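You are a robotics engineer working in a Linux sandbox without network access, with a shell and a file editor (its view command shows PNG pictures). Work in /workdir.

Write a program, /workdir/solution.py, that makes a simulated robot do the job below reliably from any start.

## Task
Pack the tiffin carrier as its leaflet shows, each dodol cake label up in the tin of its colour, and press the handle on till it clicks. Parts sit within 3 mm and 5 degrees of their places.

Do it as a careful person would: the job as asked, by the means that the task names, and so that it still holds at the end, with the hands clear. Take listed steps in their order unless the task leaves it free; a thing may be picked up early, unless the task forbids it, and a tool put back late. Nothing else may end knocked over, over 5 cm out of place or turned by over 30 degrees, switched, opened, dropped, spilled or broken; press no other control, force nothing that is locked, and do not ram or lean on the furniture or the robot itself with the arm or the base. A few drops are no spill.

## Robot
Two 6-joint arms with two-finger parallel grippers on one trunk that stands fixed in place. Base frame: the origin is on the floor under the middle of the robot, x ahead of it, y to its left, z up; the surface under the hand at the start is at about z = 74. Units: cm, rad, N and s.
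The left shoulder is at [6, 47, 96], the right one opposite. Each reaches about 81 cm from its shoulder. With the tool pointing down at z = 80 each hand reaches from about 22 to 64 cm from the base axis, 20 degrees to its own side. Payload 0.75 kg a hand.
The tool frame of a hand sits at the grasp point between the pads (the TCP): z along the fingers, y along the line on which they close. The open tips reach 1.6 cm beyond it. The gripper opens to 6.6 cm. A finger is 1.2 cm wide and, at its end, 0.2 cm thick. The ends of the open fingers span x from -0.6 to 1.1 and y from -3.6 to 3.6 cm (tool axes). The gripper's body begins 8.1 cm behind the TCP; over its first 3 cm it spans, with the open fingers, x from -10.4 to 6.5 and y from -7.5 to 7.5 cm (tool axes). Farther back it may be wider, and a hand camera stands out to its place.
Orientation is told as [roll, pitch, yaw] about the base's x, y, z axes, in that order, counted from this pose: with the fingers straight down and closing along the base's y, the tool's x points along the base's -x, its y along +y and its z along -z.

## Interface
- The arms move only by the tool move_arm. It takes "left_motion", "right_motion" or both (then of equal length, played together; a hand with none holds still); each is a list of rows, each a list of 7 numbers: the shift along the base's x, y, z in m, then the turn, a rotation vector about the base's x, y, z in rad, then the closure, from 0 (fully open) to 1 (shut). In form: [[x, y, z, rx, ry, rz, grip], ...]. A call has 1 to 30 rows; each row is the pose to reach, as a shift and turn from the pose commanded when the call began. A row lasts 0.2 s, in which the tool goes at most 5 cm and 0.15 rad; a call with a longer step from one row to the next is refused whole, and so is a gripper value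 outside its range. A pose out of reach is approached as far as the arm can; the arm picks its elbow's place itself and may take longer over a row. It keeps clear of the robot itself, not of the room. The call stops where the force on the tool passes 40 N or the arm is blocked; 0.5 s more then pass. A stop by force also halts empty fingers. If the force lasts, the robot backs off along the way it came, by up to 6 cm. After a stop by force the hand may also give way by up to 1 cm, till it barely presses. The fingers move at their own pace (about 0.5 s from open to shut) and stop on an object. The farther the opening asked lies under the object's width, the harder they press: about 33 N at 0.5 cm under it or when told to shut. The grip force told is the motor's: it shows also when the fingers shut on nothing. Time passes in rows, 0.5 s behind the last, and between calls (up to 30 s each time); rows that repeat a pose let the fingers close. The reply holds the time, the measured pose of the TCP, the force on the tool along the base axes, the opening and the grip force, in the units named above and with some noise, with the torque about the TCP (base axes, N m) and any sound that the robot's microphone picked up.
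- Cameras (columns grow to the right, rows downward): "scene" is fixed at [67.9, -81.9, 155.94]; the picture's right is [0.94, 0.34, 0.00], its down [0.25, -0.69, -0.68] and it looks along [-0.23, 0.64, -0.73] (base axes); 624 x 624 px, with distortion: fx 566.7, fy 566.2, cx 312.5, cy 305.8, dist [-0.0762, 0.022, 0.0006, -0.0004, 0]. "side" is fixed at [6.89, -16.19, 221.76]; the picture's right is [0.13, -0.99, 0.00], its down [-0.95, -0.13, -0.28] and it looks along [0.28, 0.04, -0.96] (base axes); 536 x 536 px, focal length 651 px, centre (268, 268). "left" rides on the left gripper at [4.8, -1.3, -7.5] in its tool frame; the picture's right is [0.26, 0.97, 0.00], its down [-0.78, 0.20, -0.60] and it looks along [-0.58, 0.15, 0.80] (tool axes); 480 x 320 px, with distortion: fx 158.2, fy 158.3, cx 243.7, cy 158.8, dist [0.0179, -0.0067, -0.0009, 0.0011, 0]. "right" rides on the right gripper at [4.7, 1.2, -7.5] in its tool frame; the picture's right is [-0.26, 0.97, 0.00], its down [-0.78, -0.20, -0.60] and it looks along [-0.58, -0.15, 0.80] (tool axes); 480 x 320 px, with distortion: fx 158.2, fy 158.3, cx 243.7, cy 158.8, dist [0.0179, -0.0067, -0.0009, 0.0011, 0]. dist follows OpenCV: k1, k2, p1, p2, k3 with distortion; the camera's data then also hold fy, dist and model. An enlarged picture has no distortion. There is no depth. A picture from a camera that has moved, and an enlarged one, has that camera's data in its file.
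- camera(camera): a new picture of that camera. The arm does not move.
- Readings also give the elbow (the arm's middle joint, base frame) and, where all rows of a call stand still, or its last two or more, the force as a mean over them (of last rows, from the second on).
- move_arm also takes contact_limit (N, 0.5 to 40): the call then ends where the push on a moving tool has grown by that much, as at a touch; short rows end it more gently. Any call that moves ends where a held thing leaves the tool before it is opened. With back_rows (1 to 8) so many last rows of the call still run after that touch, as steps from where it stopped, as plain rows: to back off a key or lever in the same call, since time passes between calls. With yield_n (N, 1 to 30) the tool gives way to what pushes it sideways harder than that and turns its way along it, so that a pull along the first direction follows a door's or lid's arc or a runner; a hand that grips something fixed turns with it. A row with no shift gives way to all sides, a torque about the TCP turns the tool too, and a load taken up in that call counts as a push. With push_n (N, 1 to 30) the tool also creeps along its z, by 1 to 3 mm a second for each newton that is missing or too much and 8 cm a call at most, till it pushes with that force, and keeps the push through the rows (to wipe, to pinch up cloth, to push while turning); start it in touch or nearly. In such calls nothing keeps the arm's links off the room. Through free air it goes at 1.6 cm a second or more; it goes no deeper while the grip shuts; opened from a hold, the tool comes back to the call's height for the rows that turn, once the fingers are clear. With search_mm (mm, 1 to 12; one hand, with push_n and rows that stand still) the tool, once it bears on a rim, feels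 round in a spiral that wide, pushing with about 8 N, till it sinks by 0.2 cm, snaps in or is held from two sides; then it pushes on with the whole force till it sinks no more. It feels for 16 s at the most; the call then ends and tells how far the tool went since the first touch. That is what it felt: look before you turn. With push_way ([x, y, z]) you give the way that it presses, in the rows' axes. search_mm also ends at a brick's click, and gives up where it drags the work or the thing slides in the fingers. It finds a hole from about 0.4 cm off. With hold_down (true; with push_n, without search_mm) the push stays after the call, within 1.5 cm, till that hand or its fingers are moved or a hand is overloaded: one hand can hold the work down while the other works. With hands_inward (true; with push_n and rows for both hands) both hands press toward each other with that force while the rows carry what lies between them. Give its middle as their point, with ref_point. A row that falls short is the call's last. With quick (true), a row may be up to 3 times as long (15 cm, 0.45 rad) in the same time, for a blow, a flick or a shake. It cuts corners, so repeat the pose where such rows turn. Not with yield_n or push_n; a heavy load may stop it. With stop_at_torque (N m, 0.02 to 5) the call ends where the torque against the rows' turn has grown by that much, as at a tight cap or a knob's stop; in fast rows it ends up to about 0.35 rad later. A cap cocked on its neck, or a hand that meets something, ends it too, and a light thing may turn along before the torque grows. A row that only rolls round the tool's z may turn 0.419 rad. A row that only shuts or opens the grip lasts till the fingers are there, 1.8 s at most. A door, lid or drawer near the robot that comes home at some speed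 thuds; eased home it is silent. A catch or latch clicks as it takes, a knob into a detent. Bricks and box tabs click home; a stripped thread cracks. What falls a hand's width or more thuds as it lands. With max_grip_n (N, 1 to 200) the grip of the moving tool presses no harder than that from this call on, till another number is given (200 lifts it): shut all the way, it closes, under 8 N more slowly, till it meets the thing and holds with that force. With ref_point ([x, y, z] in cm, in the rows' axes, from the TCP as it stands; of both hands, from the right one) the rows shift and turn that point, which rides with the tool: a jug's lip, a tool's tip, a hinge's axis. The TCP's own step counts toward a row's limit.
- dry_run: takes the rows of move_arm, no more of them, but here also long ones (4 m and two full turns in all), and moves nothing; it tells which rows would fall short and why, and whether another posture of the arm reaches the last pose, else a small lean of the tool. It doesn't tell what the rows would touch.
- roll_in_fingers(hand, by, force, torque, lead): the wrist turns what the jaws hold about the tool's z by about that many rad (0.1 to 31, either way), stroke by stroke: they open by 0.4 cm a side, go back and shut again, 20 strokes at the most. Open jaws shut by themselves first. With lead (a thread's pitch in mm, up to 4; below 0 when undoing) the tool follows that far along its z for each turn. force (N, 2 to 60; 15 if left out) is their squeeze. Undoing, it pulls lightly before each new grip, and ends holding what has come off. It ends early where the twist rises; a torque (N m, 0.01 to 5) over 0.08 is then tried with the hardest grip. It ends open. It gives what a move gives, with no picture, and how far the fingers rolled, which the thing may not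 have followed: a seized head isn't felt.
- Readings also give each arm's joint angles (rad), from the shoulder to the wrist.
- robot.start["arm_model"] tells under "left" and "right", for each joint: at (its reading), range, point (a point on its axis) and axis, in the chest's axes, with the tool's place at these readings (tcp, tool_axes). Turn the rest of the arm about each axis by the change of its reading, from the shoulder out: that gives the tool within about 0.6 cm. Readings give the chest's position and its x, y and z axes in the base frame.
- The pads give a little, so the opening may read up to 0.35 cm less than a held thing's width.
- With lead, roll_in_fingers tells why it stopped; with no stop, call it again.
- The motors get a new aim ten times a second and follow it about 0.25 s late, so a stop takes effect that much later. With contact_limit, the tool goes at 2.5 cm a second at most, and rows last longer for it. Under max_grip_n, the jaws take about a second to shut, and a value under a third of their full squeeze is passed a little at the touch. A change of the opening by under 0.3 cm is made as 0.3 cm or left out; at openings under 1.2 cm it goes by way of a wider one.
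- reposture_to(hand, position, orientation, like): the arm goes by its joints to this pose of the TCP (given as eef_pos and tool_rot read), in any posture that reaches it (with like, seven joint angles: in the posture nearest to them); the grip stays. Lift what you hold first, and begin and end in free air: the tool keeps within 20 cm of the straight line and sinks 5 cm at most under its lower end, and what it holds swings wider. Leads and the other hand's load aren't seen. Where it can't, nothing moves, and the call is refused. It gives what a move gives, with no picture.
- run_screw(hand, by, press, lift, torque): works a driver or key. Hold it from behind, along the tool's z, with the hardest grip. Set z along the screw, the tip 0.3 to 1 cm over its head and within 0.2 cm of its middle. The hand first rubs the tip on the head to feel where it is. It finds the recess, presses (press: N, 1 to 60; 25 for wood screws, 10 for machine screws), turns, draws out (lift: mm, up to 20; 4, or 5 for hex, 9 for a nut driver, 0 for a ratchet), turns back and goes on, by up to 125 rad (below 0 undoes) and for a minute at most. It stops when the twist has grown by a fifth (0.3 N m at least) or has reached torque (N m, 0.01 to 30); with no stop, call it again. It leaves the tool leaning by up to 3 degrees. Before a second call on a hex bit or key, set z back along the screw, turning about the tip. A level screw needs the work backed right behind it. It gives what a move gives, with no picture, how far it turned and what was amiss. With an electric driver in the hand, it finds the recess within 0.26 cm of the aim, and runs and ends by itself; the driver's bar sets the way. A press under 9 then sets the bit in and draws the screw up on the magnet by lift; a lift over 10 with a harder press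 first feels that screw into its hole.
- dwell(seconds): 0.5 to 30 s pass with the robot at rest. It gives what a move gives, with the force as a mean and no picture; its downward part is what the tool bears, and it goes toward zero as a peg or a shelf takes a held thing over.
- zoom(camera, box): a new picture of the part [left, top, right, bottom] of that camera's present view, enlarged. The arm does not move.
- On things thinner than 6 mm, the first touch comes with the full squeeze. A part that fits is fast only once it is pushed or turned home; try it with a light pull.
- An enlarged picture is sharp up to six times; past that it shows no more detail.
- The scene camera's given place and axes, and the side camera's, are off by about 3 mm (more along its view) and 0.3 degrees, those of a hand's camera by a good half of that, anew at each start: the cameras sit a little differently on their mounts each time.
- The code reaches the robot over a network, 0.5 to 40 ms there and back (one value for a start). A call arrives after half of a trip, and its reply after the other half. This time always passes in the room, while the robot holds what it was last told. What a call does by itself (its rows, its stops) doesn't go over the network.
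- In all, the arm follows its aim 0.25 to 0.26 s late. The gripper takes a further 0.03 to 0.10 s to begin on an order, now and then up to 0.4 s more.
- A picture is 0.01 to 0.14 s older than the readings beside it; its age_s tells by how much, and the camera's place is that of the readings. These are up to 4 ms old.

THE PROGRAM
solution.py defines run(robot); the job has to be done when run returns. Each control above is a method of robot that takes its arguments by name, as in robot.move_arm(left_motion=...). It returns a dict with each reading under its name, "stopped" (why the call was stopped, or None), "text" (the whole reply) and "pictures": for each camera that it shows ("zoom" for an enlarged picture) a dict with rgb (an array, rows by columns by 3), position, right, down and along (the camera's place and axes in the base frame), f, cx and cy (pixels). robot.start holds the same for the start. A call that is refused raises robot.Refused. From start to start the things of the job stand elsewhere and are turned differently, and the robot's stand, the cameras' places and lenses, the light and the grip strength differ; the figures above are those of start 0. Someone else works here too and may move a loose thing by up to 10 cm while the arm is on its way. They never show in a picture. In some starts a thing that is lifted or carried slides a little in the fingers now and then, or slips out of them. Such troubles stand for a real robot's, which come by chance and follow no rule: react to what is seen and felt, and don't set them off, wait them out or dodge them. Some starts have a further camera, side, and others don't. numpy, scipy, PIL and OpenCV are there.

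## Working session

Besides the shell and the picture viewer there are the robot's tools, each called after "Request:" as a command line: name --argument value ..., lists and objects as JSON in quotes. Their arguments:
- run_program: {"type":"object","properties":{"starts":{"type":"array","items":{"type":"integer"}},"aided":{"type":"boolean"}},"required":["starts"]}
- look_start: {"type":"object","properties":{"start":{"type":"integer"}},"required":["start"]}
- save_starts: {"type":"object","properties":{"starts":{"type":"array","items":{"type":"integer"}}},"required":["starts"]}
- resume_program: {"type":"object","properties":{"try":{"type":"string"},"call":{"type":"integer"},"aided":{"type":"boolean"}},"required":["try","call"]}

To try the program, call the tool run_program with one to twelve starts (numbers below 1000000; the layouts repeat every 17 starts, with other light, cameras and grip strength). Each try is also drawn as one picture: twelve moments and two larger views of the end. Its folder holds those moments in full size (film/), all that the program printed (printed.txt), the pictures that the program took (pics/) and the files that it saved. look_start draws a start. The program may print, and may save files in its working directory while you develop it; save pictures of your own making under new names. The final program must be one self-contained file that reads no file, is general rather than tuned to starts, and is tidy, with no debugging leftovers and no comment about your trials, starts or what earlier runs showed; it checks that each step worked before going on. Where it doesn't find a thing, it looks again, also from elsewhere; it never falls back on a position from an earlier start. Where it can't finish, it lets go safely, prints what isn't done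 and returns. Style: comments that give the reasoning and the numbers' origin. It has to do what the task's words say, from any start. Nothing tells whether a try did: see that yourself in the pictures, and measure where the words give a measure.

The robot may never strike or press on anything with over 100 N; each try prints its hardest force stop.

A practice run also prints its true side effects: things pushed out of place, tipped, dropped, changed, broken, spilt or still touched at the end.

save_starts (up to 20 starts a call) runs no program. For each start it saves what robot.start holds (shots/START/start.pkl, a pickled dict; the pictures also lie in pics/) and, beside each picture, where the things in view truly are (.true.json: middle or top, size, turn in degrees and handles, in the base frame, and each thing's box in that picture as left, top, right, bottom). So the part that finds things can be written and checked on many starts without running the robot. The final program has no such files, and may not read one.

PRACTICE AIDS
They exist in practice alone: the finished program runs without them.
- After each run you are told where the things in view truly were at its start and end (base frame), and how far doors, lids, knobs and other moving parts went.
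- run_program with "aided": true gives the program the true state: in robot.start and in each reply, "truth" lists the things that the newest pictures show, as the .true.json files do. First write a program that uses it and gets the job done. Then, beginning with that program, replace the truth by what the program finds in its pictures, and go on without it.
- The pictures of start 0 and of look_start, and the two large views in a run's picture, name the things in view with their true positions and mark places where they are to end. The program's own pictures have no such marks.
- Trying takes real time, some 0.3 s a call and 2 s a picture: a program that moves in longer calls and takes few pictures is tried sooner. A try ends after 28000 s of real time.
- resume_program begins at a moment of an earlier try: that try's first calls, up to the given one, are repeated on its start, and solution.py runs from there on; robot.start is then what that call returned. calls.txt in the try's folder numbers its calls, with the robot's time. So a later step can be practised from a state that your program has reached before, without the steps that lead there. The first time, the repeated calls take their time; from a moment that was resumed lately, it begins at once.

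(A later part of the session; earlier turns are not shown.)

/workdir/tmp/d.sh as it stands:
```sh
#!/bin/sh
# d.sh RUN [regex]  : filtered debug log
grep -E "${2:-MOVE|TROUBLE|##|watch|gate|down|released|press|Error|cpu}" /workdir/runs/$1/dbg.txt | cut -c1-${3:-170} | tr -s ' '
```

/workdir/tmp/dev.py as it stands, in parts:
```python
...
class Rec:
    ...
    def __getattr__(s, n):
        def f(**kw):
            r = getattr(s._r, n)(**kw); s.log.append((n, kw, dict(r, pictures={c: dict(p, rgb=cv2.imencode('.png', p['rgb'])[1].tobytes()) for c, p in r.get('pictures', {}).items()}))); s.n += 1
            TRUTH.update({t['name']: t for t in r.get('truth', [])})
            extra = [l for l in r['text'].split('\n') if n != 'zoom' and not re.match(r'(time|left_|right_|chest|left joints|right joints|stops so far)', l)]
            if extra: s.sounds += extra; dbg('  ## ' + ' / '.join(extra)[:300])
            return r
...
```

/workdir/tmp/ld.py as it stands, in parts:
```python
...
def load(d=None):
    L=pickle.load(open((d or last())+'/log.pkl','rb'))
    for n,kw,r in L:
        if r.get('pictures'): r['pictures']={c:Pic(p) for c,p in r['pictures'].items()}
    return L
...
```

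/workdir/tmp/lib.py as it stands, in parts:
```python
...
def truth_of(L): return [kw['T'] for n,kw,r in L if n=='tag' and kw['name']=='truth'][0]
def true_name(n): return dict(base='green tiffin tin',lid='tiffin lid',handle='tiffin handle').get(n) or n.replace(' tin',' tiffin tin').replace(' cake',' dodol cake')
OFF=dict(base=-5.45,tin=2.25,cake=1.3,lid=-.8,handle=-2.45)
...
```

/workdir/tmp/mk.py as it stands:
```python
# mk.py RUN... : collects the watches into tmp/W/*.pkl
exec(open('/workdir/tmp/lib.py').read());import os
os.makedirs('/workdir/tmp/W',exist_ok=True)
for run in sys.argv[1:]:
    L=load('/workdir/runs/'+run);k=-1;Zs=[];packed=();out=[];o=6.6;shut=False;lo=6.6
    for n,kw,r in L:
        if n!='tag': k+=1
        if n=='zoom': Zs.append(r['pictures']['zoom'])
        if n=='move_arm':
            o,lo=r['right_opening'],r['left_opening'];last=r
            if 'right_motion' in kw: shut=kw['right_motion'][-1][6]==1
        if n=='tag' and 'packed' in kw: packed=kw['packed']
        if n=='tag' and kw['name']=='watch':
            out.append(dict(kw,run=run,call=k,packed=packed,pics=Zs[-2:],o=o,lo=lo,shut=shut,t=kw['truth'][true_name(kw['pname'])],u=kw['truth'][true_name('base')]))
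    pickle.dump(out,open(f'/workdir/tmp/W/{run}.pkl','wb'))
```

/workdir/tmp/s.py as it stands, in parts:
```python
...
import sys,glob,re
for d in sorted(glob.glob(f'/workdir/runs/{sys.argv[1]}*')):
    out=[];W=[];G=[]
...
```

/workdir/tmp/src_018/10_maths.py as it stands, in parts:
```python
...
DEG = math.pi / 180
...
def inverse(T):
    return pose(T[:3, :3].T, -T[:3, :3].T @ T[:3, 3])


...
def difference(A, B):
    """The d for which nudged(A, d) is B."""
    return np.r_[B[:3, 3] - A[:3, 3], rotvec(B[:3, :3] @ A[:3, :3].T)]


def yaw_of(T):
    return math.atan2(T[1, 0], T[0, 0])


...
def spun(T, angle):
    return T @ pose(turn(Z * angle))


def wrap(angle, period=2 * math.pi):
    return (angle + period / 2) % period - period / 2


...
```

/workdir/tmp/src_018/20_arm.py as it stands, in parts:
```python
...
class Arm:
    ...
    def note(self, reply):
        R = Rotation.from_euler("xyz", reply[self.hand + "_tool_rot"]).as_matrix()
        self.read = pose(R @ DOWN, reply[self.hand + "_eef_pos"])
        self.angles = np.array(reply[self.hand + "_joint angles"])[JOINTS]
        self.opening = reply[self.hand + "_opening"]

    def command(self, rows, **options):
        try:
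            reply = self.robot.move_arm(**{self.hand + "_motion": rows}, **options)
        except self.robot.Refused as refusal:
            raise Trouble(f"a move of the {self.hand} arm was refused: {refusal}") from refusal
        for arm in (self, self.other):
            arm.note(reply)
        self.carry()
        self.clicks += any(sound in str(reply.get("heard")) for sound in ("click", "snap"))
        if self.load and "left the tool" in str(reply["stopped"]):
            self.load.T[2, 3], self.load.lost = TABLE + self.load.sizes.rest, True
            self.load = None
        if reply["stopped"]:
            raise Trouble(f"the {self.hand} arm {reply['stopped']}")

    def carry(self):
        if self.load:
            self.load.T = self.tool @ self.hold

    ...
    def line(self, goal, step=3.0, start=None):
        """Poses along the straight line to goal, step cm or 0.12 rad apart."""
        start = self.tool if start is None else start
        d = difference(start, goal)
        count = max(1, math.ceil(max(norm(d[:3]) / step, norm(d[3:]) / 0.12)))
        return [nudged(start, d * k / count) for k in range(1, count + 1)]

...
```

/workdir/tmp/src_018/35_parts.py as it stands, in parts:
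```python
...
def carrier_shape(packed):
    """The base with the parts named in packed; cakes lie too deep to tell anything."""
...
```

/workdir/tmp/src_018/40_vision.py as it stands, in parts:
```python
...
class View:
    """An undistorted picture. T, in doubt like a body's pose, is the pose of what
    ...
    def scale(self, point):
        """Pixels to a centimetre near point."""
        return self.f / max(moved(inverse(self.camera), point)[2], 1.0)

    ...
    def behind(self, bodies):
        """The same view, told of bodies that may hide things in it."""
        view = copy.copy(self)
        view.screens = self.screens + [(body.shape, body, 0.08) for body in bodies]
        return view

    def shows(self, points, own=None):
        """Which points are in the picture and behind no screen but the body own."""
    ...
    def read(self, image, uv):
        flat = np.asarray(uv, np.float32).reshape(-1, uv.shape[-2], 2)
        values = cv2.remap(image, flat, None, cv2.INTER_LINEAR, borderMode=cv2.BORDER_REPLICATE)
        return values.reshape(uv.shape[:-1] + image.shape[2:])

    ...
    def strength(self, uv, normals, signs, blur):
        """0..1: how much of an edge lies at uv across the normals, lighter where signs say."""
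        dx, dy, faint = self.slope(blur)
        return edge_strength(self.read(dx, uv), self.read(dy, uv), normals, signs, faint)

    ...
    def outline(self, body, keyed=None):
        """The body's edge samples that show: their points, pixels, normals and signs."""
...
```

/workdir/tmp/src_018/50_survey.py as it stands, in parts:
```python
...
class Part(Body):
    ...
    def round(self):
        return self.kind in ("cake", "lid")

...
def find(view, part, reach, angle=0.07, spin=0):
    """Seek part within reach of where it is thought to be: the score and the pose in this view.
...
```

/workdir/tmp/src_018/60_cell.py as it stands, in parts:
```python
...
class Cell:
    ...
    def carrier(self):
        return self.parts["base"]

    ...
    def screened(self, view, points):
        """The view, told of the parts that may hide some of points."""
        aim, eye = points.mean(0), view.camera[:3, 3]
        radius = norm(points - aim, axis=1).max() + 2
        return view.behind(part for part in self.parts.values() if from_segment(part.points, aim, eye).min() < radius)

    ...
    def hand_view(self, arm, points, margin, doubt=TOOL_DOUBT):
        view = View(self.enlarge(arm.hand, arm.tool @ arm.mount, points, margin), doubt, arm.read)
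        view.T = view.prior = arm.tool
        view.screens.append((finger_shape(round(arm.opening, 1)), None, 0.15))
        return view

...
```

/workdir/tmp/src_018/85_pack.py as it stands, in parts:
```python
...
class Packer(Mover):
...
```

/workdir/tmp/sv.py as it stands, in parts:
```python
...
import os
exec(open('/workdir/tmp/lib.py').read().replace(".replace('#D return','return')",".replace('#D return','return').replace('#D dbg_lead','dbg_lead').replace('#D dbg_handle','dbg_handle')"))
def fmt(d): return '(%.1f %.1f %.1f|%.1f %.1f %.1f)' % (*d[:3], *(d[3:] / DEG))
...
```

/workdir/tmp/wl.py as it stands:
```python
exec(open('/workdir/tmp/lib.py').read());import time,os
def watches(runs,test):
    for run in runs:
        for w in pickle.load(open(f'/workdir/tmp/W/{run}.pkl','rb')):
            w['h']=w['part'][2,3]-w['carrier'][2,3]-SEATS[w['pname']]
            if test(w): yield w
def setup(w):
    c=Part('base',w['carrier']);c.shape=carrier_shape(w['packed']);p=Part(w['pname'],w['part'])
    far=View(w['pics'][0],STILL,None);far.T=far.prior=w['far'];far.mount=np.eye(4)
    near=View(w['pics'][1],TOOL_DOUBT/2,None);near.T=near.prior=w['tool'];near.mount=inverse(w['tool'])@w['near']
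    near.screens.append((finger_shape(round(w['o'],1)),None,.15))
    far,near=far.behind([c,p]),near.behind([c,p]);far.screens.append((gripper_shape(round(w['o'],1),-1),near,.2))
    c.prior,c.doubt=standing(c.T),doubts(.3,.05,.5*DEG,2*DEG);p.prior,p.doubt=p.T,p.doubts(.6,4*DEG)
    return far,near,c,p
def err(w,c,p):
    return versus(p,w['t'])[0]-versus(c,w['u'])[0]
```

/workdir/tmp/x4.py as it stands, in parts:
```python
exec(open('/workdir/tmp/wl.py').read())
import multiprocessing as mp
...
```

View /workdir/tmp/m1.png

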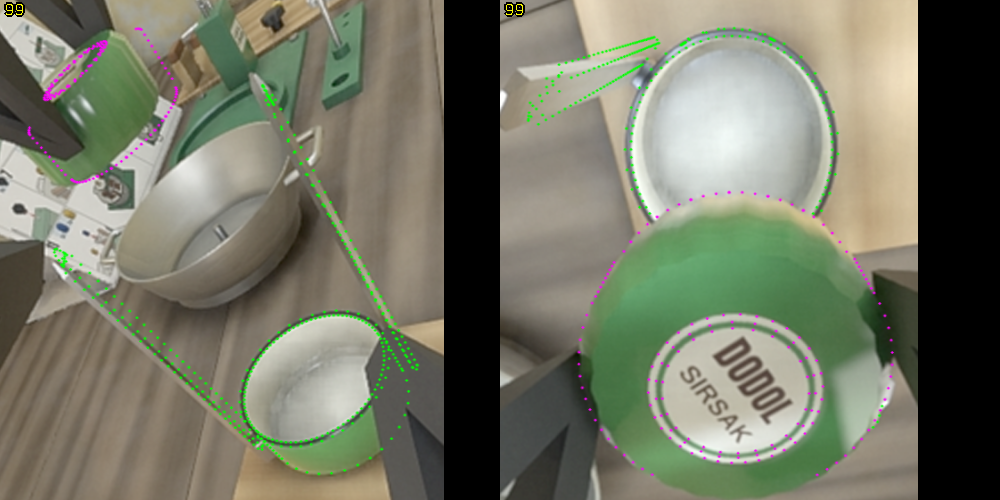

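```bash
cd /workdir; ls runs | tr '\n' ' ' | cut -c1-1500; echo; ls tmp/W | tr '\n' ' '; sed -n 1,75p src/50_survey.py; cat tmp/par.sh
```

```text
002_start13 003_start13 004_start13 005_start13 006_start20 006_start21 006_start22 007_start15 008_start0 008_start10 008_start12 008_start2 008_start6 008_start9 009_start0 009_start2 010_start0 010_start16 011_start16 012_start0 012_start11 012_start16 013_start101 013_start103 013_start104 013_start105 013_start106 013_start107 013_start108 013_start109 016_start5003 016_start5008 016_start5012 016_start5015 016_start5019 016_start5020 016_start5021 016_start5026 016_start5029 016_start5030 016_start5032 016_start5033 018_start101 018_start103 018_start104 018_start106 018_start107 018_start5012 018_start5030 018_start5033 

013_start101.pkl 013_start103.pkl 013_start104.pkl 013_start105.pkl 013_start106.pkl 013_start107.pkl 013_start108.pkl 013_start109.pkl 
# ----------------------------------------------------------------------------
# Recognising the parts
# ----------------------------------------------------------------------------

# Hue in degrees and saturation of the four colours, and of the wood that the tins' glossy walls mirror.
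COLOURS = {"green": (105, 0.47), "yellow": (43, 0.78), "red": (7, 0.70), "purple": (285, 0.42)}
WOOD = (31, 0.35)
SEEN = 0.4  # parts match their edges by 0.5 to 0.85, a bare table or a wrong place by 0.35 or less


class Part(Body):
    def __init__(self, name, T):
        self.name, self.kind = name, name.split()[-1]
        self.sizes = KINDS[self.kind]
        self.level = False  # known to lie flat
        self.sighted = False  # a hand's camera has told its turn
        self.surveyed = False  # a fixed camera has shown it
        self.lost = False  # its pose is a guess, good only to keep clear of it
        super().__init__(self.sizes.shape, T)

    @property
    def round(self):
        return self.kind in ("cake", "lid")

    @property
    def keyed(self):
        """Whether it is round but for its lugs or straps."""
        return self.kind in ("tin", "base")

    @property
    def points(self):
        return moved(self.T, self.shape.cloud)

    @property
    def centre(self):
        """Its middle, in its own axes."""
        return Z * 2.45 * (self.kind == "handle")

    @property
    def middle(self):
        return moved(self.T, self.centre)

    @property
    def footprint(self):
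        """Points all over what it may rest on, in its own axes."""
        if self.kind == "handle":  # either side of its bar, of the sockets and of the grip
            return np.vstack([corners(np.linspace(-6.2, 6.2, 32), [-1.02, 1.02], [0, 0.38]),
                              corners([-6.2, -5.2, 5.2, 6.2], [-1.02, 1.02], [1.47]),
                              corners(np.linspace(-3.2, 3.2, 17), [-0.93, 0.93], [GRIP_HEIGHT])])
        return np.vstack([circle(self.sizes.foot * k / 6, -self.sizes.rest, 1 + 10 * k) for k in range(7)])

    @property
    def discs(self):
        """Seen from above, discs round these points of it cover it; their radius is its span."""
        reach = {"handle": 4.3, "tin": 1.3, "base": 0.9}.get(self.kind, 0)
        return self.centre + np.outer([-1, -0.33, 0.33, 1] if reach else [0], reach * X)

    def overlaps(self, other):
        """Whether two parts would lie more than 2.5 cm into each other."""
        apart = moved(self.T, self.discs)[:, None] - moved(other.T, other.discs)
        return norm(apart[..., :2], axis=-1).min() < self.sizes.span + other.sizes.span - 2.5

    def doubts(self, shift, angle):
        """A doubt about this part's pose; a round part's turn about its axis is left alone."""
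        return doubts(shift, shift, angle, 1e-5 if self.round else angle)

    def flat(self, p, yaw):
        """Its pose with the middle over p, when it lies as now but on a flat surface at p's height."""
        R = turn(Z * yaw)
        if self.kind == "handle":  # on its side; the grip is thinner than the bar is wide and droops a little
            R = R @ turn(X * math.copysign(92 * DEG, self.T[2, 1]))
        return pose(R, p + Z * self.sizes.rest - (R @ self.centre) * [1, 1, 0])


#!/bin/bash
# par.sh script run... : two at a time; stops at the first traceback
cd /workdir; export OMP_NUM_THREADS=1 OPENBLAS_NUM_THREADS=1; s=$1; shift
printf '%s\n' "$@" | xargs -P2 -I{} sh -c "python tmp/$s {} > tmp/o_{}.txt 2>&1"
for r in "$@"; do if grep -q Traceback tmp/o_$r.txt; then grep -A14 Traceback tmp/o_$r.txt | cut -c1-170; rm tmp/o_0*.txt; exit; fi; echo "== $r"; cat tmp/o_$r.txt | tr -s ' '; rm tmp/o_$r.txt; done
```

```bash
cd /workdir; cat > tmp/y1.py <<'E'
# y1.py RUN : yaw of the carrier by the fixed cameras, from perturbed starts
exec(open('/workdir/tmp/lib.py').read())
L=load('/workdir/runs/'+sys.argv[1]);Zs=[];k=-1;out=[];rng=np.random.default_rng(0)
class RB:
    start=L[0][2]
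c=Packer(RB())
for n,kw,r in L:
    if n!='tag': k+=1
    if n=='zoom' and kw['camera'] in('scene','side'): Zs.append((kw['camera'],r['pictures']['zoom']))
    elif n=='move_arm':
        Zs=[]
        for a in c.arms: a.note(r)
    elif n=='tag' and kw['name']=='survey' and 'base' in kw['parts']:
        c.boards,c.packed=kw['boards'],kw['packed'];c.parts={m:Part(m,T) for m,T in kw['parts'].items()};c.carrier.shape=carrier_shape(c.packed)
        b=c.carrier;T0=b.T;ty=kw['truth']['green tiffin tin']['yaw'];s=f'{len(c.packed)}:'
        for cam in('scene','side'):
            vs_=[View(p).behind(a.body for a in c.arms) for cm,p in Zs if cm==cam]
            vs_=[v for v in vs_ if c.screened(v,b.points).shows(b.points,b).mean()>.6]
            if not vs_: continue
            v=max(vs_,key=lambda v:v.scale(b.middle));e=[]
            for d in(-12,5):
                b.T=spun(T0,wrap(ty-yaw_of(T0)/DEG+d,180)*DEG)
                sc,T=find(c.screened(v,b.points),b,1.5,spin=math.pi/2);e.append(round(wrap(yaw_of(T)/DEG-ty,180)))
            b.T=T0;s+=f'{cam[:2]}{e}'.replace(' ','')
        out.append(s)
print(' '.join(out))
E
time tmp/par.sh y1.py 018_start101 018_start103 018_start104 018_start106 018_start107 018_start5012 018_start5030 018_start5033 | cut -c1-600
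```

```text
== 018_start101
0:sc[0,0]si[-1,-1] 0:sc[0,0]si[-1,0] 0:sc[0,0]si[0,0] 0:sc[0,0]si[0,1] 0:sc[0,0]si[0,0] 1:sc[0,0]si[0,0] 1:sc[0,0]si[0,1] 2:sc[-1,-1]si[0,0] 3:sc[0,0]si[0,-1] 3:sc[0,0]si[0,-1] 4:sc[0,0]si[-1,0] 5:sc[0,0]si[2,1] 5:sc[0,0]si[2,1] 6:sc[-1,0] 7:sc[-1,-1] 8:sc[0,0]
== 018_start103
0:sc[0,0]si[-5,1] 0:sc[0,0]si[-5,0] 0:sc[1,1]si[0,1] 1:sc[0,0]si[0,0] 1:sc[0,0]si[0,0] 2:sc[1,1]si[1,1] 3:sc[1,1] 3:sc[1,1] 4:sc[1,1] 5:sc[-1,0] 5:sc[-1,0] 6:sc[1,1] 6:sc[0,0] 7:sc[0,0] 7:sc[0,0]si[-4,0] 8:sc[-2,-1] 8:sc[-1,-1]
== 018_start104
0:sc[-1,-1]si[0,0] 0:sc[-1,-1] 0:sc[0,0] 0:sc[0,0] 0:sc[0,0] 1:sc[0,-1] 1:sc[0,-1] 1:sc[0,-1] 1:sc[0,-1] 2:sc[-1,0] 3:sc[-1,0] 3:sc[-1,0] 3:sc[0,0] 4:sc[-1,-1] 4:sc[-1,-1]si[0,0] 5:sc[-1,-1] 5:sc[-1,-1]si[1,0] 5:sc[-1,-1]si[0,0] 6:sc[0,0] 6:sc[0,0] 7:sc[-1,-1] 8:sc[0,0]
== 018_start106
0:sc[0,0]si[-4,3] 0:sc[0,0] 0:sc[0,0] 0:sc[0,0] 1:sc[0,0] 1:sc[0,0] 1:sc[0,0] 1:sc[0,0] 1:sc[0,0] 2:sc[0,0] 3:sc[0,0] 3:sc[0,0] 4:sc[0,0] 5:sc[1,1] 5:sc[1,1] 5:sc[1,1] 5:sc[1,1]si[-3,-2] 6:sc[1,1] 7:sc[-11,1] 7:sc[-11,1]si[1,3] 8:sc[0,0]
== 018_start107
0:sc[0,0]si[-8,3] 0:sc[0,0] 0:sc[0,0] 0:sc[0,0] 0:sc[0,0] 1:sc[-1,0] 1:sc[-1,0] 2:sc[0,0] 3:sc[0,0] 3:sc[0,0] 4:sc[0,0] 5:sc[0,0] 5:sc[0,0] 6:sc[0,0] 7:sc[0,0] 8:sc[0,0]
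== 018_start5012
0:si[0,0] 0:si[0,0] 0:si[0,0] 0:sc[0,0]si[0,0] 1:sc[0,0]si[0,0] 1:sc[0,0]si[0,0] 2:sc[0,0]si[0,0] 3:sc[0,0]si[0,0] 3:sc[0,0]si[0,0] 3:sc[0,0]si[0,0] 4:sc[0,0]si[-12,1] 5:sc[0,0]si[-12,1] 5:sc[0,0]si[-11,1] 6:sc[0,0]si[-13,1] 7:sc[1,1]si[-13,1] 8:sc[1,1]si[-12,1]
== 018_start5030
0:si[-1,0] 0:si[0,0] 0:sc[0,0]si[0,1] 0:sc[0,0]si[0,1] 1:sc[0,0]si[1,0] 1:sc[0,0]si[0,1] 2:sc[0,0]si[0,0] 2:sc[0,0]si[0,0] 2:sc[0,0]si[0,0]
== 018_start5033
0:si[0,0] 0:si[0,0] 0:si[1,0] 0:sc[-1,4]si[1,1] 1:sc[0,4]si[0,1] 1:sc[0,4]si[0,1] 2:sc[4,3]si[1,1] 3:sc[0,3]si[1,2] 3:sc[2,1]si[0,2] 4:sc[2,5]si[0,0] 5:sc[4,3]si[1,0] 5:sc[2,3]si[1,0] 6:sc[2,1]si[-1,0] 7:sc[-2,1]si[-1,-1] 8:sc[4,-1]si[0,0] 8:sc[1,1]
real	7m43.435s
user	13m30.663s
sys	0m2.267s
```

```bash
cd /workdir; cat > tmp/y2.py <<'E'
# y2.py RUN : yaw of the carrier by the right hand's view at first watches; the tool is taken as read
exec(open('/workdir/tmp/lib.py').read())
L=load('/workdir/runs/'+sys.argv[1]);Zs=[];k=-1;out=[];rng=np.random.default_rng(0)
class RB:
    start=L[0][2];q=[]
    def zoom(s,**kw): return dict(pictures=dict(zoom=s.q.pop(0)))
c=Packer(RB());first=False
for n,kw,r in L:
    if n!='tag': k+=1
    if n=='zoom': Zs.append(r['pictures']['zoom'])
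    elif n=='move_arm':
        for a in c.arms: a.note(r)
    elif n=='tag' and kw['name']=='survey':
        c.boards,c.packed=kw['boards'],kw['packed'];c.parts={m:Part(m,T) for m,T in kw['parts'].items()};c.carrier.shape=carrier_shape(c.packed);first=True
    elif n=='tag' and kw['name']=='watch' and first:
        first=False;p=c.parts[kw['pname']];a=c.right;b=c.carrier;u=kw['truth']['green tiffin tin'];t=kw['truth'][true_name(p.name)]
        a.error=difference(a.read,kw['tool']);fit=a.error[5]/DEG;a.hold=inverse(kw['tool'])@kw['part'];a.error[5]=0;a.load=p;a.carry();RB.q=Zs[-1:]
        v=c.screened(c.hand_view(a,p.points,1),p.points);e=[]
        T0=spun(kw['carrier'],wrap(u['yaw']-yaw_of(kw['carrier'])/DEG,180)*DEG)
        for d in(-14,0,7):
            b.T=spun(T0,d*DEG);sc,T=find(v,b,2.0,.04,25*DEG);e.append(round(-wrap(yaw_of(T)/DEG-u['yaw'],180)))
        tr='' if p.round else ' true%d'%round(wrap(t['yaw']-yaw_of(p.T)/DEG,180))
        out.append(f"{p.name.split()[-1][0]}{e}".replace(' ','')+f" s{sc:.2f} fit{fit:.0f}{tr};")
print(' '.join(out))
E
time tmp/par.sh y2.py 018_start101 018_start103 018_start104 018_start106 018_start107 018_start5012 018_start5030 018_start5033 | cut -c1-700
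```

```text
Traceback (most recent call last):
  File "/workdir/tmp/y2.py", line 16, in <module>
    first=False;p=c.parts[kw['pname']];a=c.right;b=c.carrier;u=kw['truth']['green tiffin tin'];t=kw['truth'][true_name(p.name)]
                  ~~~~~~~^^^^^^^^^^^^^
KeyError: 'red tin'
real	1m57.908s
user	3m41.623s
sys	0m1.024s
```

```bash
cd /workdir; sed -i "s/kw\['name'\]=='survey':/kw['name'] in('survey','look round') and 'base' in kw['parts']:/" tmp/y2.py; sed -i "s/first=False;p=c.parts\[kw\['pname'\]\]/first=False;p=c.parts.setdefault(kw['pname'],Part(kw['pname'],kw['part']))/" tmp/y2.py; sed -i "s/elif n=='tag' and kw\['name'\]=='survey':/elif n=='tag' and kw['name'] in('survey','look round') and 'base' in kw['parts']:/" tmp/hw.py
time tmp/par.sh y2.py 018_start101 018_start103 018_start104 018_start106 018_start107 018_start5012 018_start5030 018_start5033 | cut -c1-700
```

```text
== 018_start101
c[3,3,3] s0.56 fit-0; t[7,5,6] s0.57 fit2 true3; c[6,3,4] s0.60 fit1; t[15,2,8] s0.53 fit1 true3; c[8,2,4] s0.58 fit1; t[4,0,3] s0.57 fit-1 true2; c[8,-1,8] s0.54 fit-1; l[4,8,7] s0.61 fit0; h[15,0,0] s0.59 fit0 true1;
== 018_start103
c[2,0,1] s0.51 fit-0; t[13,1,6] s0.50 fit0 true1; c[-3,-1,-3] s0.50 fit-1; t[5,0,-6] s0.42 fit-0 true1; c[1,1,1] s0.56 fit-3; t[9,-1,-7] s0.34 fit1 true3; c[6,7,0] s0.57 fit-0; c[7,7,3] s0.58 fit-0; l[-9,0,-12] s0.59 fit-1; h[0,0,0] s0.60 fit-0 true0;
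== 018_start104
c[2,2,5] s0.52 fit1; t[40,0,-22] s0.45 fit2 true3; c[9,6,7] s0.49 fit3; t[21,-19,-7] s0.44 fit2 true4; c[6,3,-1] s0.51 fit2; t[14,7,5] s0.50 fit2 true3; c[3,4,4] s0.53 fit2; l[-5,-1,-7] s0.61 fit1; h[14,-3,-3] s0.58 fit-2 true-2;
== 018_start106
c[14,3,4] s0.51 fit-3; t[9,3,3] s0.49 fit-9 true5; t[15,5,14] s0.50 fit-9 true5; c[4,3,3] s0.55 fit-10; t[9,1,6] s0.51 fit-9 true5; c[3,2,-8] s0.53 fit-9; t[-9,-13,-8] s0.57 fit-8 true8; t[23,-17,-6] s0.55 fit-8 true4; t[-9,-5,-10] s0.54 fit-5 true6; c[9,-6,-10] s0.61 fit-5; l[-9,1,-6] s0.67 fit-6; h[0,0,-7] s0.54 fit-2 true1;
== 018_start107
c[0,0,0] s0.50 fit-0; t[17,2,16] s0.50 fit-1 true1; c[4,1,0] s0.53 fit-1; t[-3,-3,-6] s0.49 fit-1 true1; c[0,0,-1] s0.54 fit-1; t[14,0,16] s0.35 fit-0 true1; c[-4,-21,1] s0.59 fit0; l[6,7,5] s0.61 fit1; h[14,0,-7] s0.53 fit0 true-1;
== 018_start5012
c[-1,0,0] s0.53 fit-0; t[4,5,4] s0.49 fit0 true0; c[-2,0,-3] s0.51 fit0; t[15,0,-7] s0.48 fit0 true-1; c[0,-2,-6] s0.54 fit-1; t[21,20,-7] s0.52 fit2 true3; c[2,0,-7] s0.55 fit0; l[15,-3,16] s0.40 fit-1; h[-3,-3,-3] s0.64 fit-2 true-2;
== 018_start5030
c[2,0,4] s0.57 fit-1; t[7,1,6] s0.55 fit-2 true1;
== 018_start5033
c[0,0,0] s0.55 fit-1; t[0,0,2] s0.54 fit-2 true1; c[10,0,2] s0.54 fit-2; t[11,1,-7] s0.46 fit-2 true1; c[9,1,8] s0.54 fit-2; t[1,1,-6] s0.58 fit-1 true2; c[14,0,2] s0.63 fit-2; l[14,1,-5] s0.40 fit-0; h[0,-1,0] s0.55 fit0 true0;
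real	2m7.076s
user	3m51.327s
sys	0m0.942s
```

```bash
cd /workdir; cat > tmp/y3.py <<'E'
exec(open('/workdir/tmp/lib.py').read())
for run in sys.argv[1:]:
  L=load('/workdir/runs/'+run);k=-1;out=[];last=None
  for n,kw,r in L:
    if n!='tag': k+=1
    if n=='move_arm': rd=r
    if n=='tag' and kw['name']=='watch' and kw['pname'].split()[-1] in('tin','handle'):
        t=kw['truth'];b=t['green tiffin tin'];p=t[true_name(kw['pname'])];h=kw['part'][2,3]-kw['carrier'][2,3]
        ce=wrap(yaw_of(kw['carrier'])/DEG-b['yaw'],180);pe=wrap(yaw_of(kw['part'])/DEG-p['yaw'],180)
        if last!=kw['pname']: out.append(f"| {kw['pname'][:1]} c{ce:.0f}:");last=kw['pname'];cnt=0
        cnt+=1
        if cnt<9: out.append('%.0f'%(pe-ce))
  print(run[4:],' '.join(out).replace('-0','0'))
E
python tmp/y3.py 018_start{101,103,104,106,107,5012,5030,5033} 013_start{101,103,104,105,106,107,108,109}; sed -n 1,100p src/35_parts.py
```

```text
start101 | y c-2: 1 1 0 0 0 0 -1 0 | r c-3: 1 1 1 1 1 1 1 1 | p c-4: 1 2 2 1 1 0 0 1 | h c-3: 2 3 2 -1 -1
start103 | y c-1: 1 2 1 1 1 0 1 0 | r c-1: 0 0 0 0 -2 -1 0 0 | p c-2: 1 1 2 1 1 0 0 | h c-1: 0 1 0 0 0 0 -1 -2
start104 | y c-2: 1 1 1 1 0 0 1 0 | r c-1: -2 0 1 1 1 2 1 1 | p c-2: 1 1 0 -1 0 0 0 | h c0: 0 0 0 -1 -1
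start106 | y c-1: -13 -12 -11 -12 -12 -11 -13 -13 | r c1: -15 -15 -14 -14 -13 -17 -17 -16 | p c1: -17 -17 -16 -17 -14 -14 -16 -9 | h c-8: 5 6 4 1 1 0 0
start107 | y c-2: 1 2 1 1 1 1 1 1 | r c-1: -1 0 0 0 0 0 0 0 | p c1: -1 -1 -1 -2 -2 -2 -2 -1 | h c1: 0 0 0 0 -1
start5012 | y c0: 0 0 0 0 -1 0 0 0 | r c4: -3 -3 -4 -4 -3 -2 -2 -3 | p c0: -1 -2 -1 -1 -2 -2 -2 | h c1: -1 -1 -1 0 0
start5030 | y c-3: 0 0 0 0 0 0 0 0
start5033 | y c-2: 0 0 0 -1 -1 -1 0 0 | r c-3: 1 1 1 1 2 2 2 0 | p c-4: 0 2 2 2 1 1 1 1 | h c-2: 2 2 1 0 -1 -2 1
start101 | y c-3: 1 1 1 1 1 0 0 0
start103 | y c-2: 0 0 0 0 0 0 0 0 | r c0: -1 -1 -2 -2 -2 -2 -1 0 | p c-3: 1 1 1 1 2 1 1 | h c-2: 1 1 0 0 0
start104 | y c-2: 0 1 1 1 1 0 0 -1 | r c-1: 0 1 1 1 1 0 -1 -1 | p c-1: 0 -1 -1 -1 0 0 -1 | h c1: 2 2 2 1 -1
start105 | y c0: 0 0 0 0 0 0 0 0 | r c-1: 0 0 1 1 1 0 0 0 | p c0: 1 0 1 1 1 0 0 | h c1: 0 -1 -1 -1 -1 -1 -1 -1
start106 | y c-2: 0 0 0 0 0 0 0 0 | r c-2: 0 -1 -2 -1 -2 -2 0 0 | p c-2: -1 0 0 0 -1 0 0 | h c-2: -1 -2 -2 -2
start107 | y c-3: 7 7 7 7 7 6 7 7 | r c-3: 6 6 6 6 5 5 6 12 | p c-3: 1 -2 -2 -2 -1 -1 0 -1
start108 | y c2: 0 0 0 -1 0 -1 -1 0 | r c2: 0 -1 0 -1 0 0 -1 -1 | p c2: -3 -2 -3 -2 -2 -1 -1 | h c0: -3 -3 -3 -2 -1 0 -1
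start109 | y c0: 1 1 1 0 0 0 0 0 | r c0: 1 1 1 1 0 1 0 0 | p c1: 1 0 1 1 0 1 2 0 | h c0: -2 3 2 2 2 2 3
# A tin's axes: origin in the middle of its rim, z up, x through its lugs or straps.
RIM, WALL, TIN_HEIGHT, PITCH = 5.0, 4.86, 4.5, 4.0  # WALL: the middle of the wall
STRAP, STRAP_TOP, LUG_BOTTOM = 5.7, 15.4, -1.65
CAKE_RADIUS, CAKE_HEIGHT = 2.8, 2.6  # a cake's origin is the middle of its label
SKIRT, KNOB_TOP = 0.6, 2.2  # below and above the lid's origin, which sits in the rim's plane
GRIP_HEIGHT, GRIP_RADIUS = 4.0, 0.9  # the handle's origin is under the middle of its bar
BOARD = np.array([15.0, 12.5, 0.8])  # half its length, half its width, its thickness
TABLE = 74.0
FLOOR = -4.1  # of a tin, inside

# The leaflet's steps in their order, each with the height of the part's origin over the base's rim.
SEATS = {"green cake": FLOOR + CAKE_HEIGHT}
for level, colour in enumerate(("yellow", "red", "purple"), 1):
    SEATS[colour + " tin"] = level * PITCH
    SEATS[colour + " cake"] = level * PITCH + FLOOR + CAKE_HEIGHT
SEATS.update(lid=3 * PITCH, handle=STRAP_TOP - 1.2)


def bowl():
    """A tin without lugs: a dark rim, light inside."""
    shape = Shape()
    shape.ring(4.765, 0, 90, -1, 1)
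    shape.ring(4.765, -0.16, 90, -1, -1)
    shape.ring(5.015, 0, 36, 1, -1)
    shape.ring(5.015, -0.11, 48, 0, 1)
    shape.ring(4.94, -3.92, 36, 0, 1)
    shape.barrel([0, 0, -3.92], [0, 0, -0.3], 4.94)
    shape.solids.append(Wall(WALL, -TIN_HEIGHT, -0.05))
    return shape


def tin_shape():
    shape = bowl()
    for k in (-1, 1):
        shape.box([5.17 * k, 6.24 * k], [-1.025, 1.025], [LUG_BOTTOM, -0.64], 0.2)
        shape.loop(corners([5.48 * k, 5.925 * k], [-0.71, 0.71], [-0.64])[[0, 1, 3, 2]], 0.2)
    return shape


def base_shape():
    shape = bowl()
    for x in (-STRAP, STRAP):
        shape.box([x - 0.15, x + 0.15], [-0.6, 0.6], [-3.7, 14.8], 0.6)
        shape.loop([[x, -0.6, 14.8], [x, -0.25, STRAP_TOP], [x, 0.25, STRAP_TOP], [x, 0.6, 14.8]], 0.2)
    return shape


def cake_shape():
    shape = Shape()
    shape.ring(1.505, 0, 36, -1)  # the white label, and the coloured ring on it
    shape.ring(1.38, 0, 24, 1)
    shape.ring(1.27, 0, 24, -1)
    shape.ring(2.78, -0.46, 72, 0, -1)
    shape.ring(2.72, -CAKE_HEIGHT, 24, 0, 1)
    shape.ring(2.72, -CAKE_HEIGHT, 72, -1, 1)  # the wrapper gleams along its lower edge
    shape.barrel([0, 0, -2.4], [0, 0, -0.5], 2.78, 0.2)
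    shape.solids.append(Solid(np.vstack([circle(2.7, -2.55), circle(2.7, -0.45), circle(2.45, 0)])))
    return shape


def lid_shape():
    shape = Shape()
    shape.ring(5.045, 0.24, 100, 0, -1)
    shape.ring(5.045, 0, 100, 0, 1)
    shape.ring(4.62, -SKIRT, 72, 0, 1)
    shape.ring(1.085, 1.93, 36, 1, -1)  # the dark knob
    shape.ring(1.085, 0.71, 36, 1, 1)
    shape.barrel([0, 0, 0.75], [0, 0, 1.85], 1.085, 0.2)
    shape.solids.append(Solid(np.vstack([circle(5, 0.03), circle(5, 0.2), circle(1, 0.65)])))
    shape.solids.append(Solid(np.vstack([circle(4.6, -SKIRT), circle(4.6, 0)])))
    shape.solids.append(Solid(np.vstack([circle(1.03, 0.7), circle(1.03, 1.9)])))
    return shape


@functools.cache
def carrier_shape(packed):
    """The base with the parts named in packed; cakes lie too deep to tell anything."""
    shape = base_shape()
    for name in packed:
        if not name.endswith("cake"):
            shape.include(KINDS[name.split()[-1]].shape, SEATS[name])
    return shape


def handle_shape():
    shape = Shape()
    top = Z * GRIP_HEIGHT
    shape.box([-5.17, 5.17], [-1.0, 1.0], [0.02, 0.38], 0.5)
    shape.barrel(top - 2.5 * X, top + 2.5 * X, GRIP_RADIUS, 0.2)
    shape.solids.append(Solid(np.vstack([circle(r, x)[:, ::-1] + top for r, x in
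                                         ((0.62, -3.55), (0.86, -2.5), (0.86, 2.5), (0.62, 3.55))])))
    for k in (-1, 1):
        shape.box([5.17 * k, 6.24 * k], [-1.02, 1.02], [0, 1.47], 0.3)
        shape.barrel(top + 2.6 * k * X, top + 3.6 * k * X, GRIP_RADIUS, 0.2, 0.66)
        shape.loop(circle(0.66, 3.6 * k)[:, ::-1] + top)
        bend = [[k * (4.7 + math.sin(a)), 0, 3.0 + math.cos(a)] for a in np.linspace(0, math.pi / 2, 5)]
        rod = [top + 3.7 * k * X, *bend, [STRAP * k, 0, 1.6]]
        for a, b in zip(rod, rod[1:]):
            shape.barrel(a, b, 0.235)
    return shape
```

```bash
cd /workdir; python tmp/mk.py 018_start{101,103,104,106,107,5012,5030,5033}; cat > tmp/y4.py <<'E'
exec(open('/workdir/tmp/wl.py').read())
import matplotlib; matplotlib.use('Agg'); import matplotlib.pyplot as plt
A=np.arange(-24,24.1,1)
def prof(view,b,blur):
    T0=b.T;o=[]
    for a in A:
        b.T=spun(T0,a*DEG);_,uv,n,s=view.outline(b,True)
        o.append((view.strength(uv,n,s,blur*view.scale(T0[:3,3]))-.2).sum() if len(uv) else 0)
    b.T=T0;return np.array(o)
runs=['018_start106','013_start107','018_start5012','018_start101','018_start104']
fig,ax=plt.subplots(len(runs),6,figsize=(15,9));
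for row,run in zip(ax,runs):
    W=list(watches([run],lambda w:'tin' in w['pname'] and w['shut']));S=[]
    for nm in('yellow','red','purple'):
        V=[w for w in W if nm in w['pname']];S+=[V[1],[w for w in V if w['part'][2,3]-w['carrier'][2,3]<17.8][0]]
    for x,w in zip(row,S):
        far,near,c,p=setup(w)
        ce=wrap(yaw_of(c.T)/DEG-w['u']['yaw'],180);pe=wrap(yaw_of(p.T)/DEG-w['t']['yaw'],180)
        x.plot(A+ce,prof(far,c,.06),'g');x.plot(A+pe,prof(far,p,.06),'m');x.plot(A+ce-pe,prof(near,c,.06),'b');x.axvline(0,c='k',lw=.5)
        x.set_title(f"{run[4:]} {w['call']} c{ce:.0f} p{pe:.0f}",fontsize=9)
plt.tight_layout();plt.savefig('/workdir/tmp/m1.png',dpi=80)
E
python tmp/y4.py
```

```text
Traceback (most recent call last):
  File "/workdir/tmp/y4.py", line 2, in <module>
    import matplotlib; matplotlib.use('Agg'); import matplotlib.pyplot as plt
    ^^^^^^^^^^^^^^^^^
ModuleNotFoundError: No module named 'matplotlib'
```

```bash
cd /workdir; cat >> tmp/wl.py <<'E'
def plot(curves,title,xr=25,size=(220,140)):
    im=np.full((size[1],size[0],3),255,np.uint8);cv2.line(im,(size[0]//2,0),(size[0]//2,size[1]),(0,0,0),1)
    for k in(-10,10): u=int(size[0]/2*(1+k/xr));cv2.line(im,(u,0),(u,size[1]),(200,200,200),1)
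    top=max(np.ptp(y) for x,y,c in curves)+1e-6
    for x,y,c in curves: cv2.polylines(im,[np.int32(np.c_[size[0]/2*(1+x/xr),size[1]-5-(y-y.min())/top*(size[1]-22)])],False,c,1,cv2.LINE_AA)
    cv2.putText(im,title+' %.0f'%top,(2,11),0,.36,(0,0,0),1);cv2.rectangle(im,(0,0),(size[0]-1,size[1]-1),(0,0,0),1);return im
E
python - <<'E'
s=open('/workdir/tmp/y4.py').read()
s=s.replace("import matplotlib; matplotlib.use('Agg'); import matplotlib.pyplot as plt\n","").replace("fig,ax=plt.subplots(len(runs),6,figsize=(15,9));\n","rows=[]\n").replace("for row,run in zip(ax,runs):","for run in runs:").replace("for x,w in zip(row,S):","rows.append([])\n    for w in S:")
s=s[:s.index("        x.plot(")]+"""        rows[-1].append(plot([(A+ce,prof(far,c,.06),(0,160,0)),(A+pe,prof(far,p,.06),(255,0,255)),(A+ce-pe,prof(near,c,.06),(255,0,0))],f"{run[9:]} {w['call']} c{ce:.0f} p{pe:.0f}"))
cv2.imwrite('/workdir/tmp/m1.png',np.vstack([np.hstack(r) for r in rows]))
"""
open('/workdir/tmp/y4.py','w').write(s)
E
python tmp/y4.py
```

```text
(no output)
```

View /workdir/tmp/m1.png

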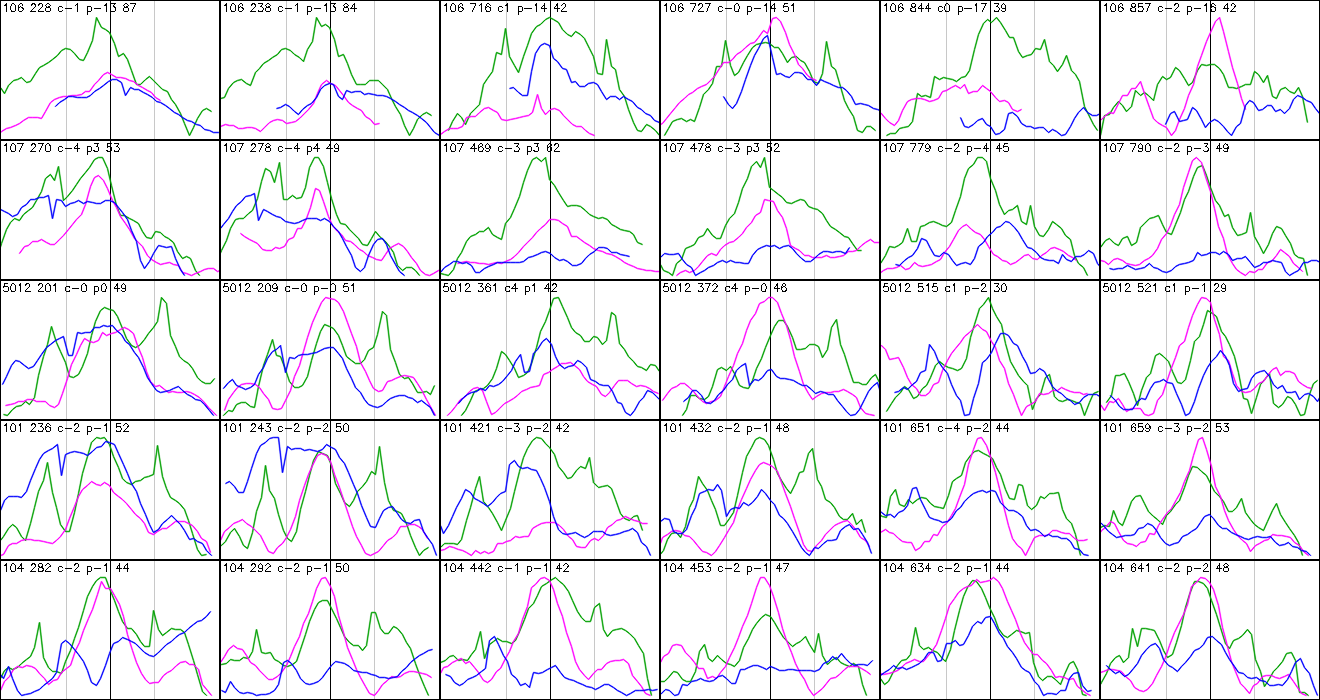

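```bash
cd /workdir; sh tmp/d.sh 018_start5030 "MOVE|TROUBLE|sight|err=|hold|DONE|travel|grasp|opening" 200 | awk '$1>=250 && $1<=335' | cut -c1-190 | head -50; cat tmp/j.py; python tmp/j.py 018_start5030 258 268 | cut -c1-200
```

```text
253 sight yellow cake 0.60 d=(-0.23 0.60 -0.34|0.7 -1.5 0.0)
253 err=(0.03 -0.16 0.31|0.8 0.3 -0.0) vs[-0.1 0.2 -0.0 t0/0 y0]
256 sight yellow cake 0.63 d=(0.20 0.21 -0.08|0.8 -0.1 -0.0)
256 err=(-0.07 -0.25 0.42|0.1 0.4 -0.0) vs[0.0 0.2 -0.0 t0/0 y0]
259 at grasp d=(0.11 -0.03 0.18|-0.1 0.1 0.0)
260 opening 5.44 force 3.8
262 hold yellow cake 0.44 d=(-0.14 -0.29 -0.11|-0.9 0.3 0.0) vs[0.1 0.5 0.3 t1/1 y0]
262 travel right n=19 least=3.7 ends=2.5 top=85 to [ 45.4 -13.4 79.9]
264 hold yellow cake 0.52 d=(0.60 0.19 2.44|0.7 -0.8 -0.0) vs[0.4 0.2 0.5 t2/1 y0]
267 TROUBLE the right arm stopped in row 2 (right hand): the force on the tool passed its limit at 43 N (the readings are from after the stop); the commanded pose is now the measured one
267 travel right n=20 least=2.0 ends=0.9 top=85 to [56.7 -1.2 77.4]
269 hold yellow cake 0.51 d=(0.53 0.28 0.13|-2.8 1.9 0.0) vs[0.5 0.7 2.0 t1/1 y0]
275 travel right n=22 least=3.5 ends=1.5 top=104 to [ 11. -20. 104.]
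283 MOVE yellow cake left final=False lean=48 level=True [57.1 -1.2 76.6] -> [ 42.5 -10.5 76.6] vs[0.1 0.0 0.0 t0/0 y0]
283 travel left n=21 least=3.7 ends=3.8 top=104 to [50.8 2.5 82.2]
288 sight yellow cake 0.45 d=(1.50 1.95 -0.15|-0.1 -1.8 -0.0)
288 TROUBLE the left hand's camera does not show the yellow cake where it was
289 travel left n=20 least=5.4 ends=4.0 top=104 to [ 11. 20. 104.]
297 MOVE yellow cake right final=False lean=48 level=True [57.1 -1.2 76.6] -> [ 45.5 -13.5 76.6] vs[0.1 0.0 0.0 t0/0 y0]
297 travel right n=20 least=5.7 ends=5.7 top=106 to [50.1 -3. 82.2]
301 sight yellow cake 0.52 d=(0.45 0.29 0.58|0.5 -1.5 0.0)
301 err=(-0.22 -0.33 0.03|-0.5 2.0 -0.2) vs[0.2 0.1 0.0 t0/0 y0]
303 sight yellow cake 0.53 d=(-0.08 0.04 0.10|-0.5 0.2 0.0)
303 err=(-0.18 -0.35 -0.09|-0.2 1.7 -0.3) vs[0.2 0.2 0.0 t0/0 y0]
306 at grasp d=(-0.12 0.06 -0.08|-0.1 -0.0 0.1)
307 opening 5.5 force 3.3
309 hold yellow cake 0.60 d=(0.98 0.07 2.58|-0.5 1.2 0.0) vs[0.2 0.2 -0.1 t1/0 y0]
309 travel right n=14 least=1.8 ends=1.8 top=91 to [ 44.1 -13.7 77.1]
311 hold yellow cake 0.57 d=(0.23 -0.02 -0.03|-0.3 0.3 -0.0) vs[1.1 0.6 2.7 t1/0 y0]
315 TROUBLE the right arm stopped in row 4 (right hand): the force on the tool passed its limit at 41 N (the readings are from after the stop); the commanded pose is now the measured one
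315 travel right n=15 least=1.8 ends=0.7 top=85 to [55.6 -1.2 77.2]
317 hold yellow cake 0.51 d=(0.74 -0.51 0.26|-1.0 1.3 0.0) vs[1.3 0.2 2.2 t2/2 y0]
321 TROUBLE the right arm stopped in row 7 (right hand): the force on the tool passed its limit at 40 N (the readings are from after the stop); the commanded pose is now the measured one
321 travel right n=12 least=1.6 ends=0.5 top=91 to [54.9 -0.6 77. ]
323 hold yellow cake 0.53 d=(0.01 -0.34 -0.01|-0.5 0.1 0.0) vs[2.0 -0.3 2.4 t4/2 y0]
327 TROUBLE the right arm stopped in row 6 (right hand): the force on the tool passed its limit at 40 N (the readings are from after the stop); the commanded pose is now the measured one
327 travel right n=12 least=1.7 ends=0.5 top=91 to [54.9 -0.2 77. ]
329 hold yellow cake 0.54 d=(0.02 -0.04 -0.02|-0.1 0.1 0.0) vs[2.1 -0.6 2.5 t3/1 y0]
# j.py RUN from to : joints and pose, call by call
exec(open('/workdir/tmp/ld.py').read())
L=[e for e in load('/workdir/runs/'+sys.argv[1]) if e[0]!='tag']
for i in range(int(sys.argv[2]),int(sys.argv[3])+1):
    n,kw,r=L[i]
    if n=='move_arm':
        h='left' if 'left_motion' in kw else 'right';R=np.array(kw[h+'_motion'])
        print(i,h[0],len(R),(R[-1,:3]*100).round(1),np.round(r[h+'_eef_pos'],1),np.round(np.delete(r[h+'_joint angles'],2),2),r[h+'_opening'],np.round(r[h+'_wrist_force']).astype(int))
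258 r 4 [ 1.2  0.8 -1.5] [56.4 -1.7 77.5] [ 0.72  1.02  1.02  0.08  0.44 -0.13] 6.57 [-11  -9   3]
259 r 5 [ 0.7  1.1 -1.6] [57.3 -0.7 76. ] [ 0.72  1.1   0.9   0.07  0.48 -0.12] 6.57 [-11  -9   4]
260 r 3 [0. 0. 0.] [57.3 -0.6 76.1] [ 0.73  1.1   0.9   0.07  0.47 -0.1 ] 5.44 [-6 -5  3]
261 r 6 [0.1 0.1 4.6] [57.  -0.8 78.3] [ 0.73  1.05  0.92  0.07  0.52 -0.12] 5.44 [ 8  7 -7]
263 r 21 [-11.8 -12.7  -0.1] [ 45.9 -13.   81.2] [ 0.85  0.55  1.83 -1.2   0.41  1.63] 5.44 [0 1 2]
265 r 7 [-1.2 -0.5 -6.1] [ 44.8 -13.4  76. ] [ 0.85  0.66  1.87 -1.51  0.35  1.98] 5.44 [-4 -3 13]
266 r 3 [ 0.2  0.3 -0.6] [ 44.9 -13.3  76. ] [ 0.86  0.66  1.86 -1.53  0.37  2.01] 5.44 [-15 -16  28]
267 r 3 [-0.1 -0.2 -0.9] [ 45.  -13.2  76. ] [ 0.85  0.67  1.85 -1.49  0.36  1.96] 5.44 [1 1 1]
268 r 22 [11.8 12.2  1. ] [56.8 -1.2 76.5] [ 0.72  1.07  0.94  0.1   0.48 -0.13] 5.44 [-10  -8   2]
```

```bash
cd /workdir; cat tmp/g.py; python tmp/g.py 018_start5030 253 256 262 264 288 303 309 311; sed -n '/^class Kind/,$p' src/35_parts.py; grep -n "Kind\b" -A14 src/35_parts.py | tail -30
```

```text
# g.py RUN call name : zoom at call with true part + true clearance of gripper at later calls
exec(open('/workdir/tmp/lib.py').read())
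L=[e for e in load('/workdir/runs/'+sys.argv[1]) if e[0]!='tag'];ims=[]
for k in map(int,sys.argv[2:]):
    ims.append((255*(np.asarray(L[k][2]['pictures']['zoom']['rgb'])/255)**.7).astype(np.uint8))
show(ims,min(4,len(ims)),(330,400) if len(ims)>2 else (400,600),names=sys.argv[2:])
140:Kind = namedtuple("Kind", "shape rest foot span mass least opening force")
141-KINDS = {
142:    "base": Kind(base_shape(), TIN_HEIGHT, 4.6, RIM, -1.0, 0.44, 2.8, 200),
143:    "tin": Kind(tin_shape(), TIN_HEIGHT, 4.6, RIM, -2.7, 0.54, 2.8, 200),
144:    "cake": Kind(cake_shape(), CAKE_HEIGHT, 2.5, CAKE_RADIUS, -1.3, 0.4, FULL_OPENING, 4.5),
145:    "lid": Kind(lid_shape(), SKIRT, 4.5, 5.1, 0.2, 0.5, 4.5, 200),
146:    "handle": Kind(handle_shape(), 1.0, 6.7, 3.0, 2.0, 0.44, 3.4, 200),
147-}
148-
149-
```

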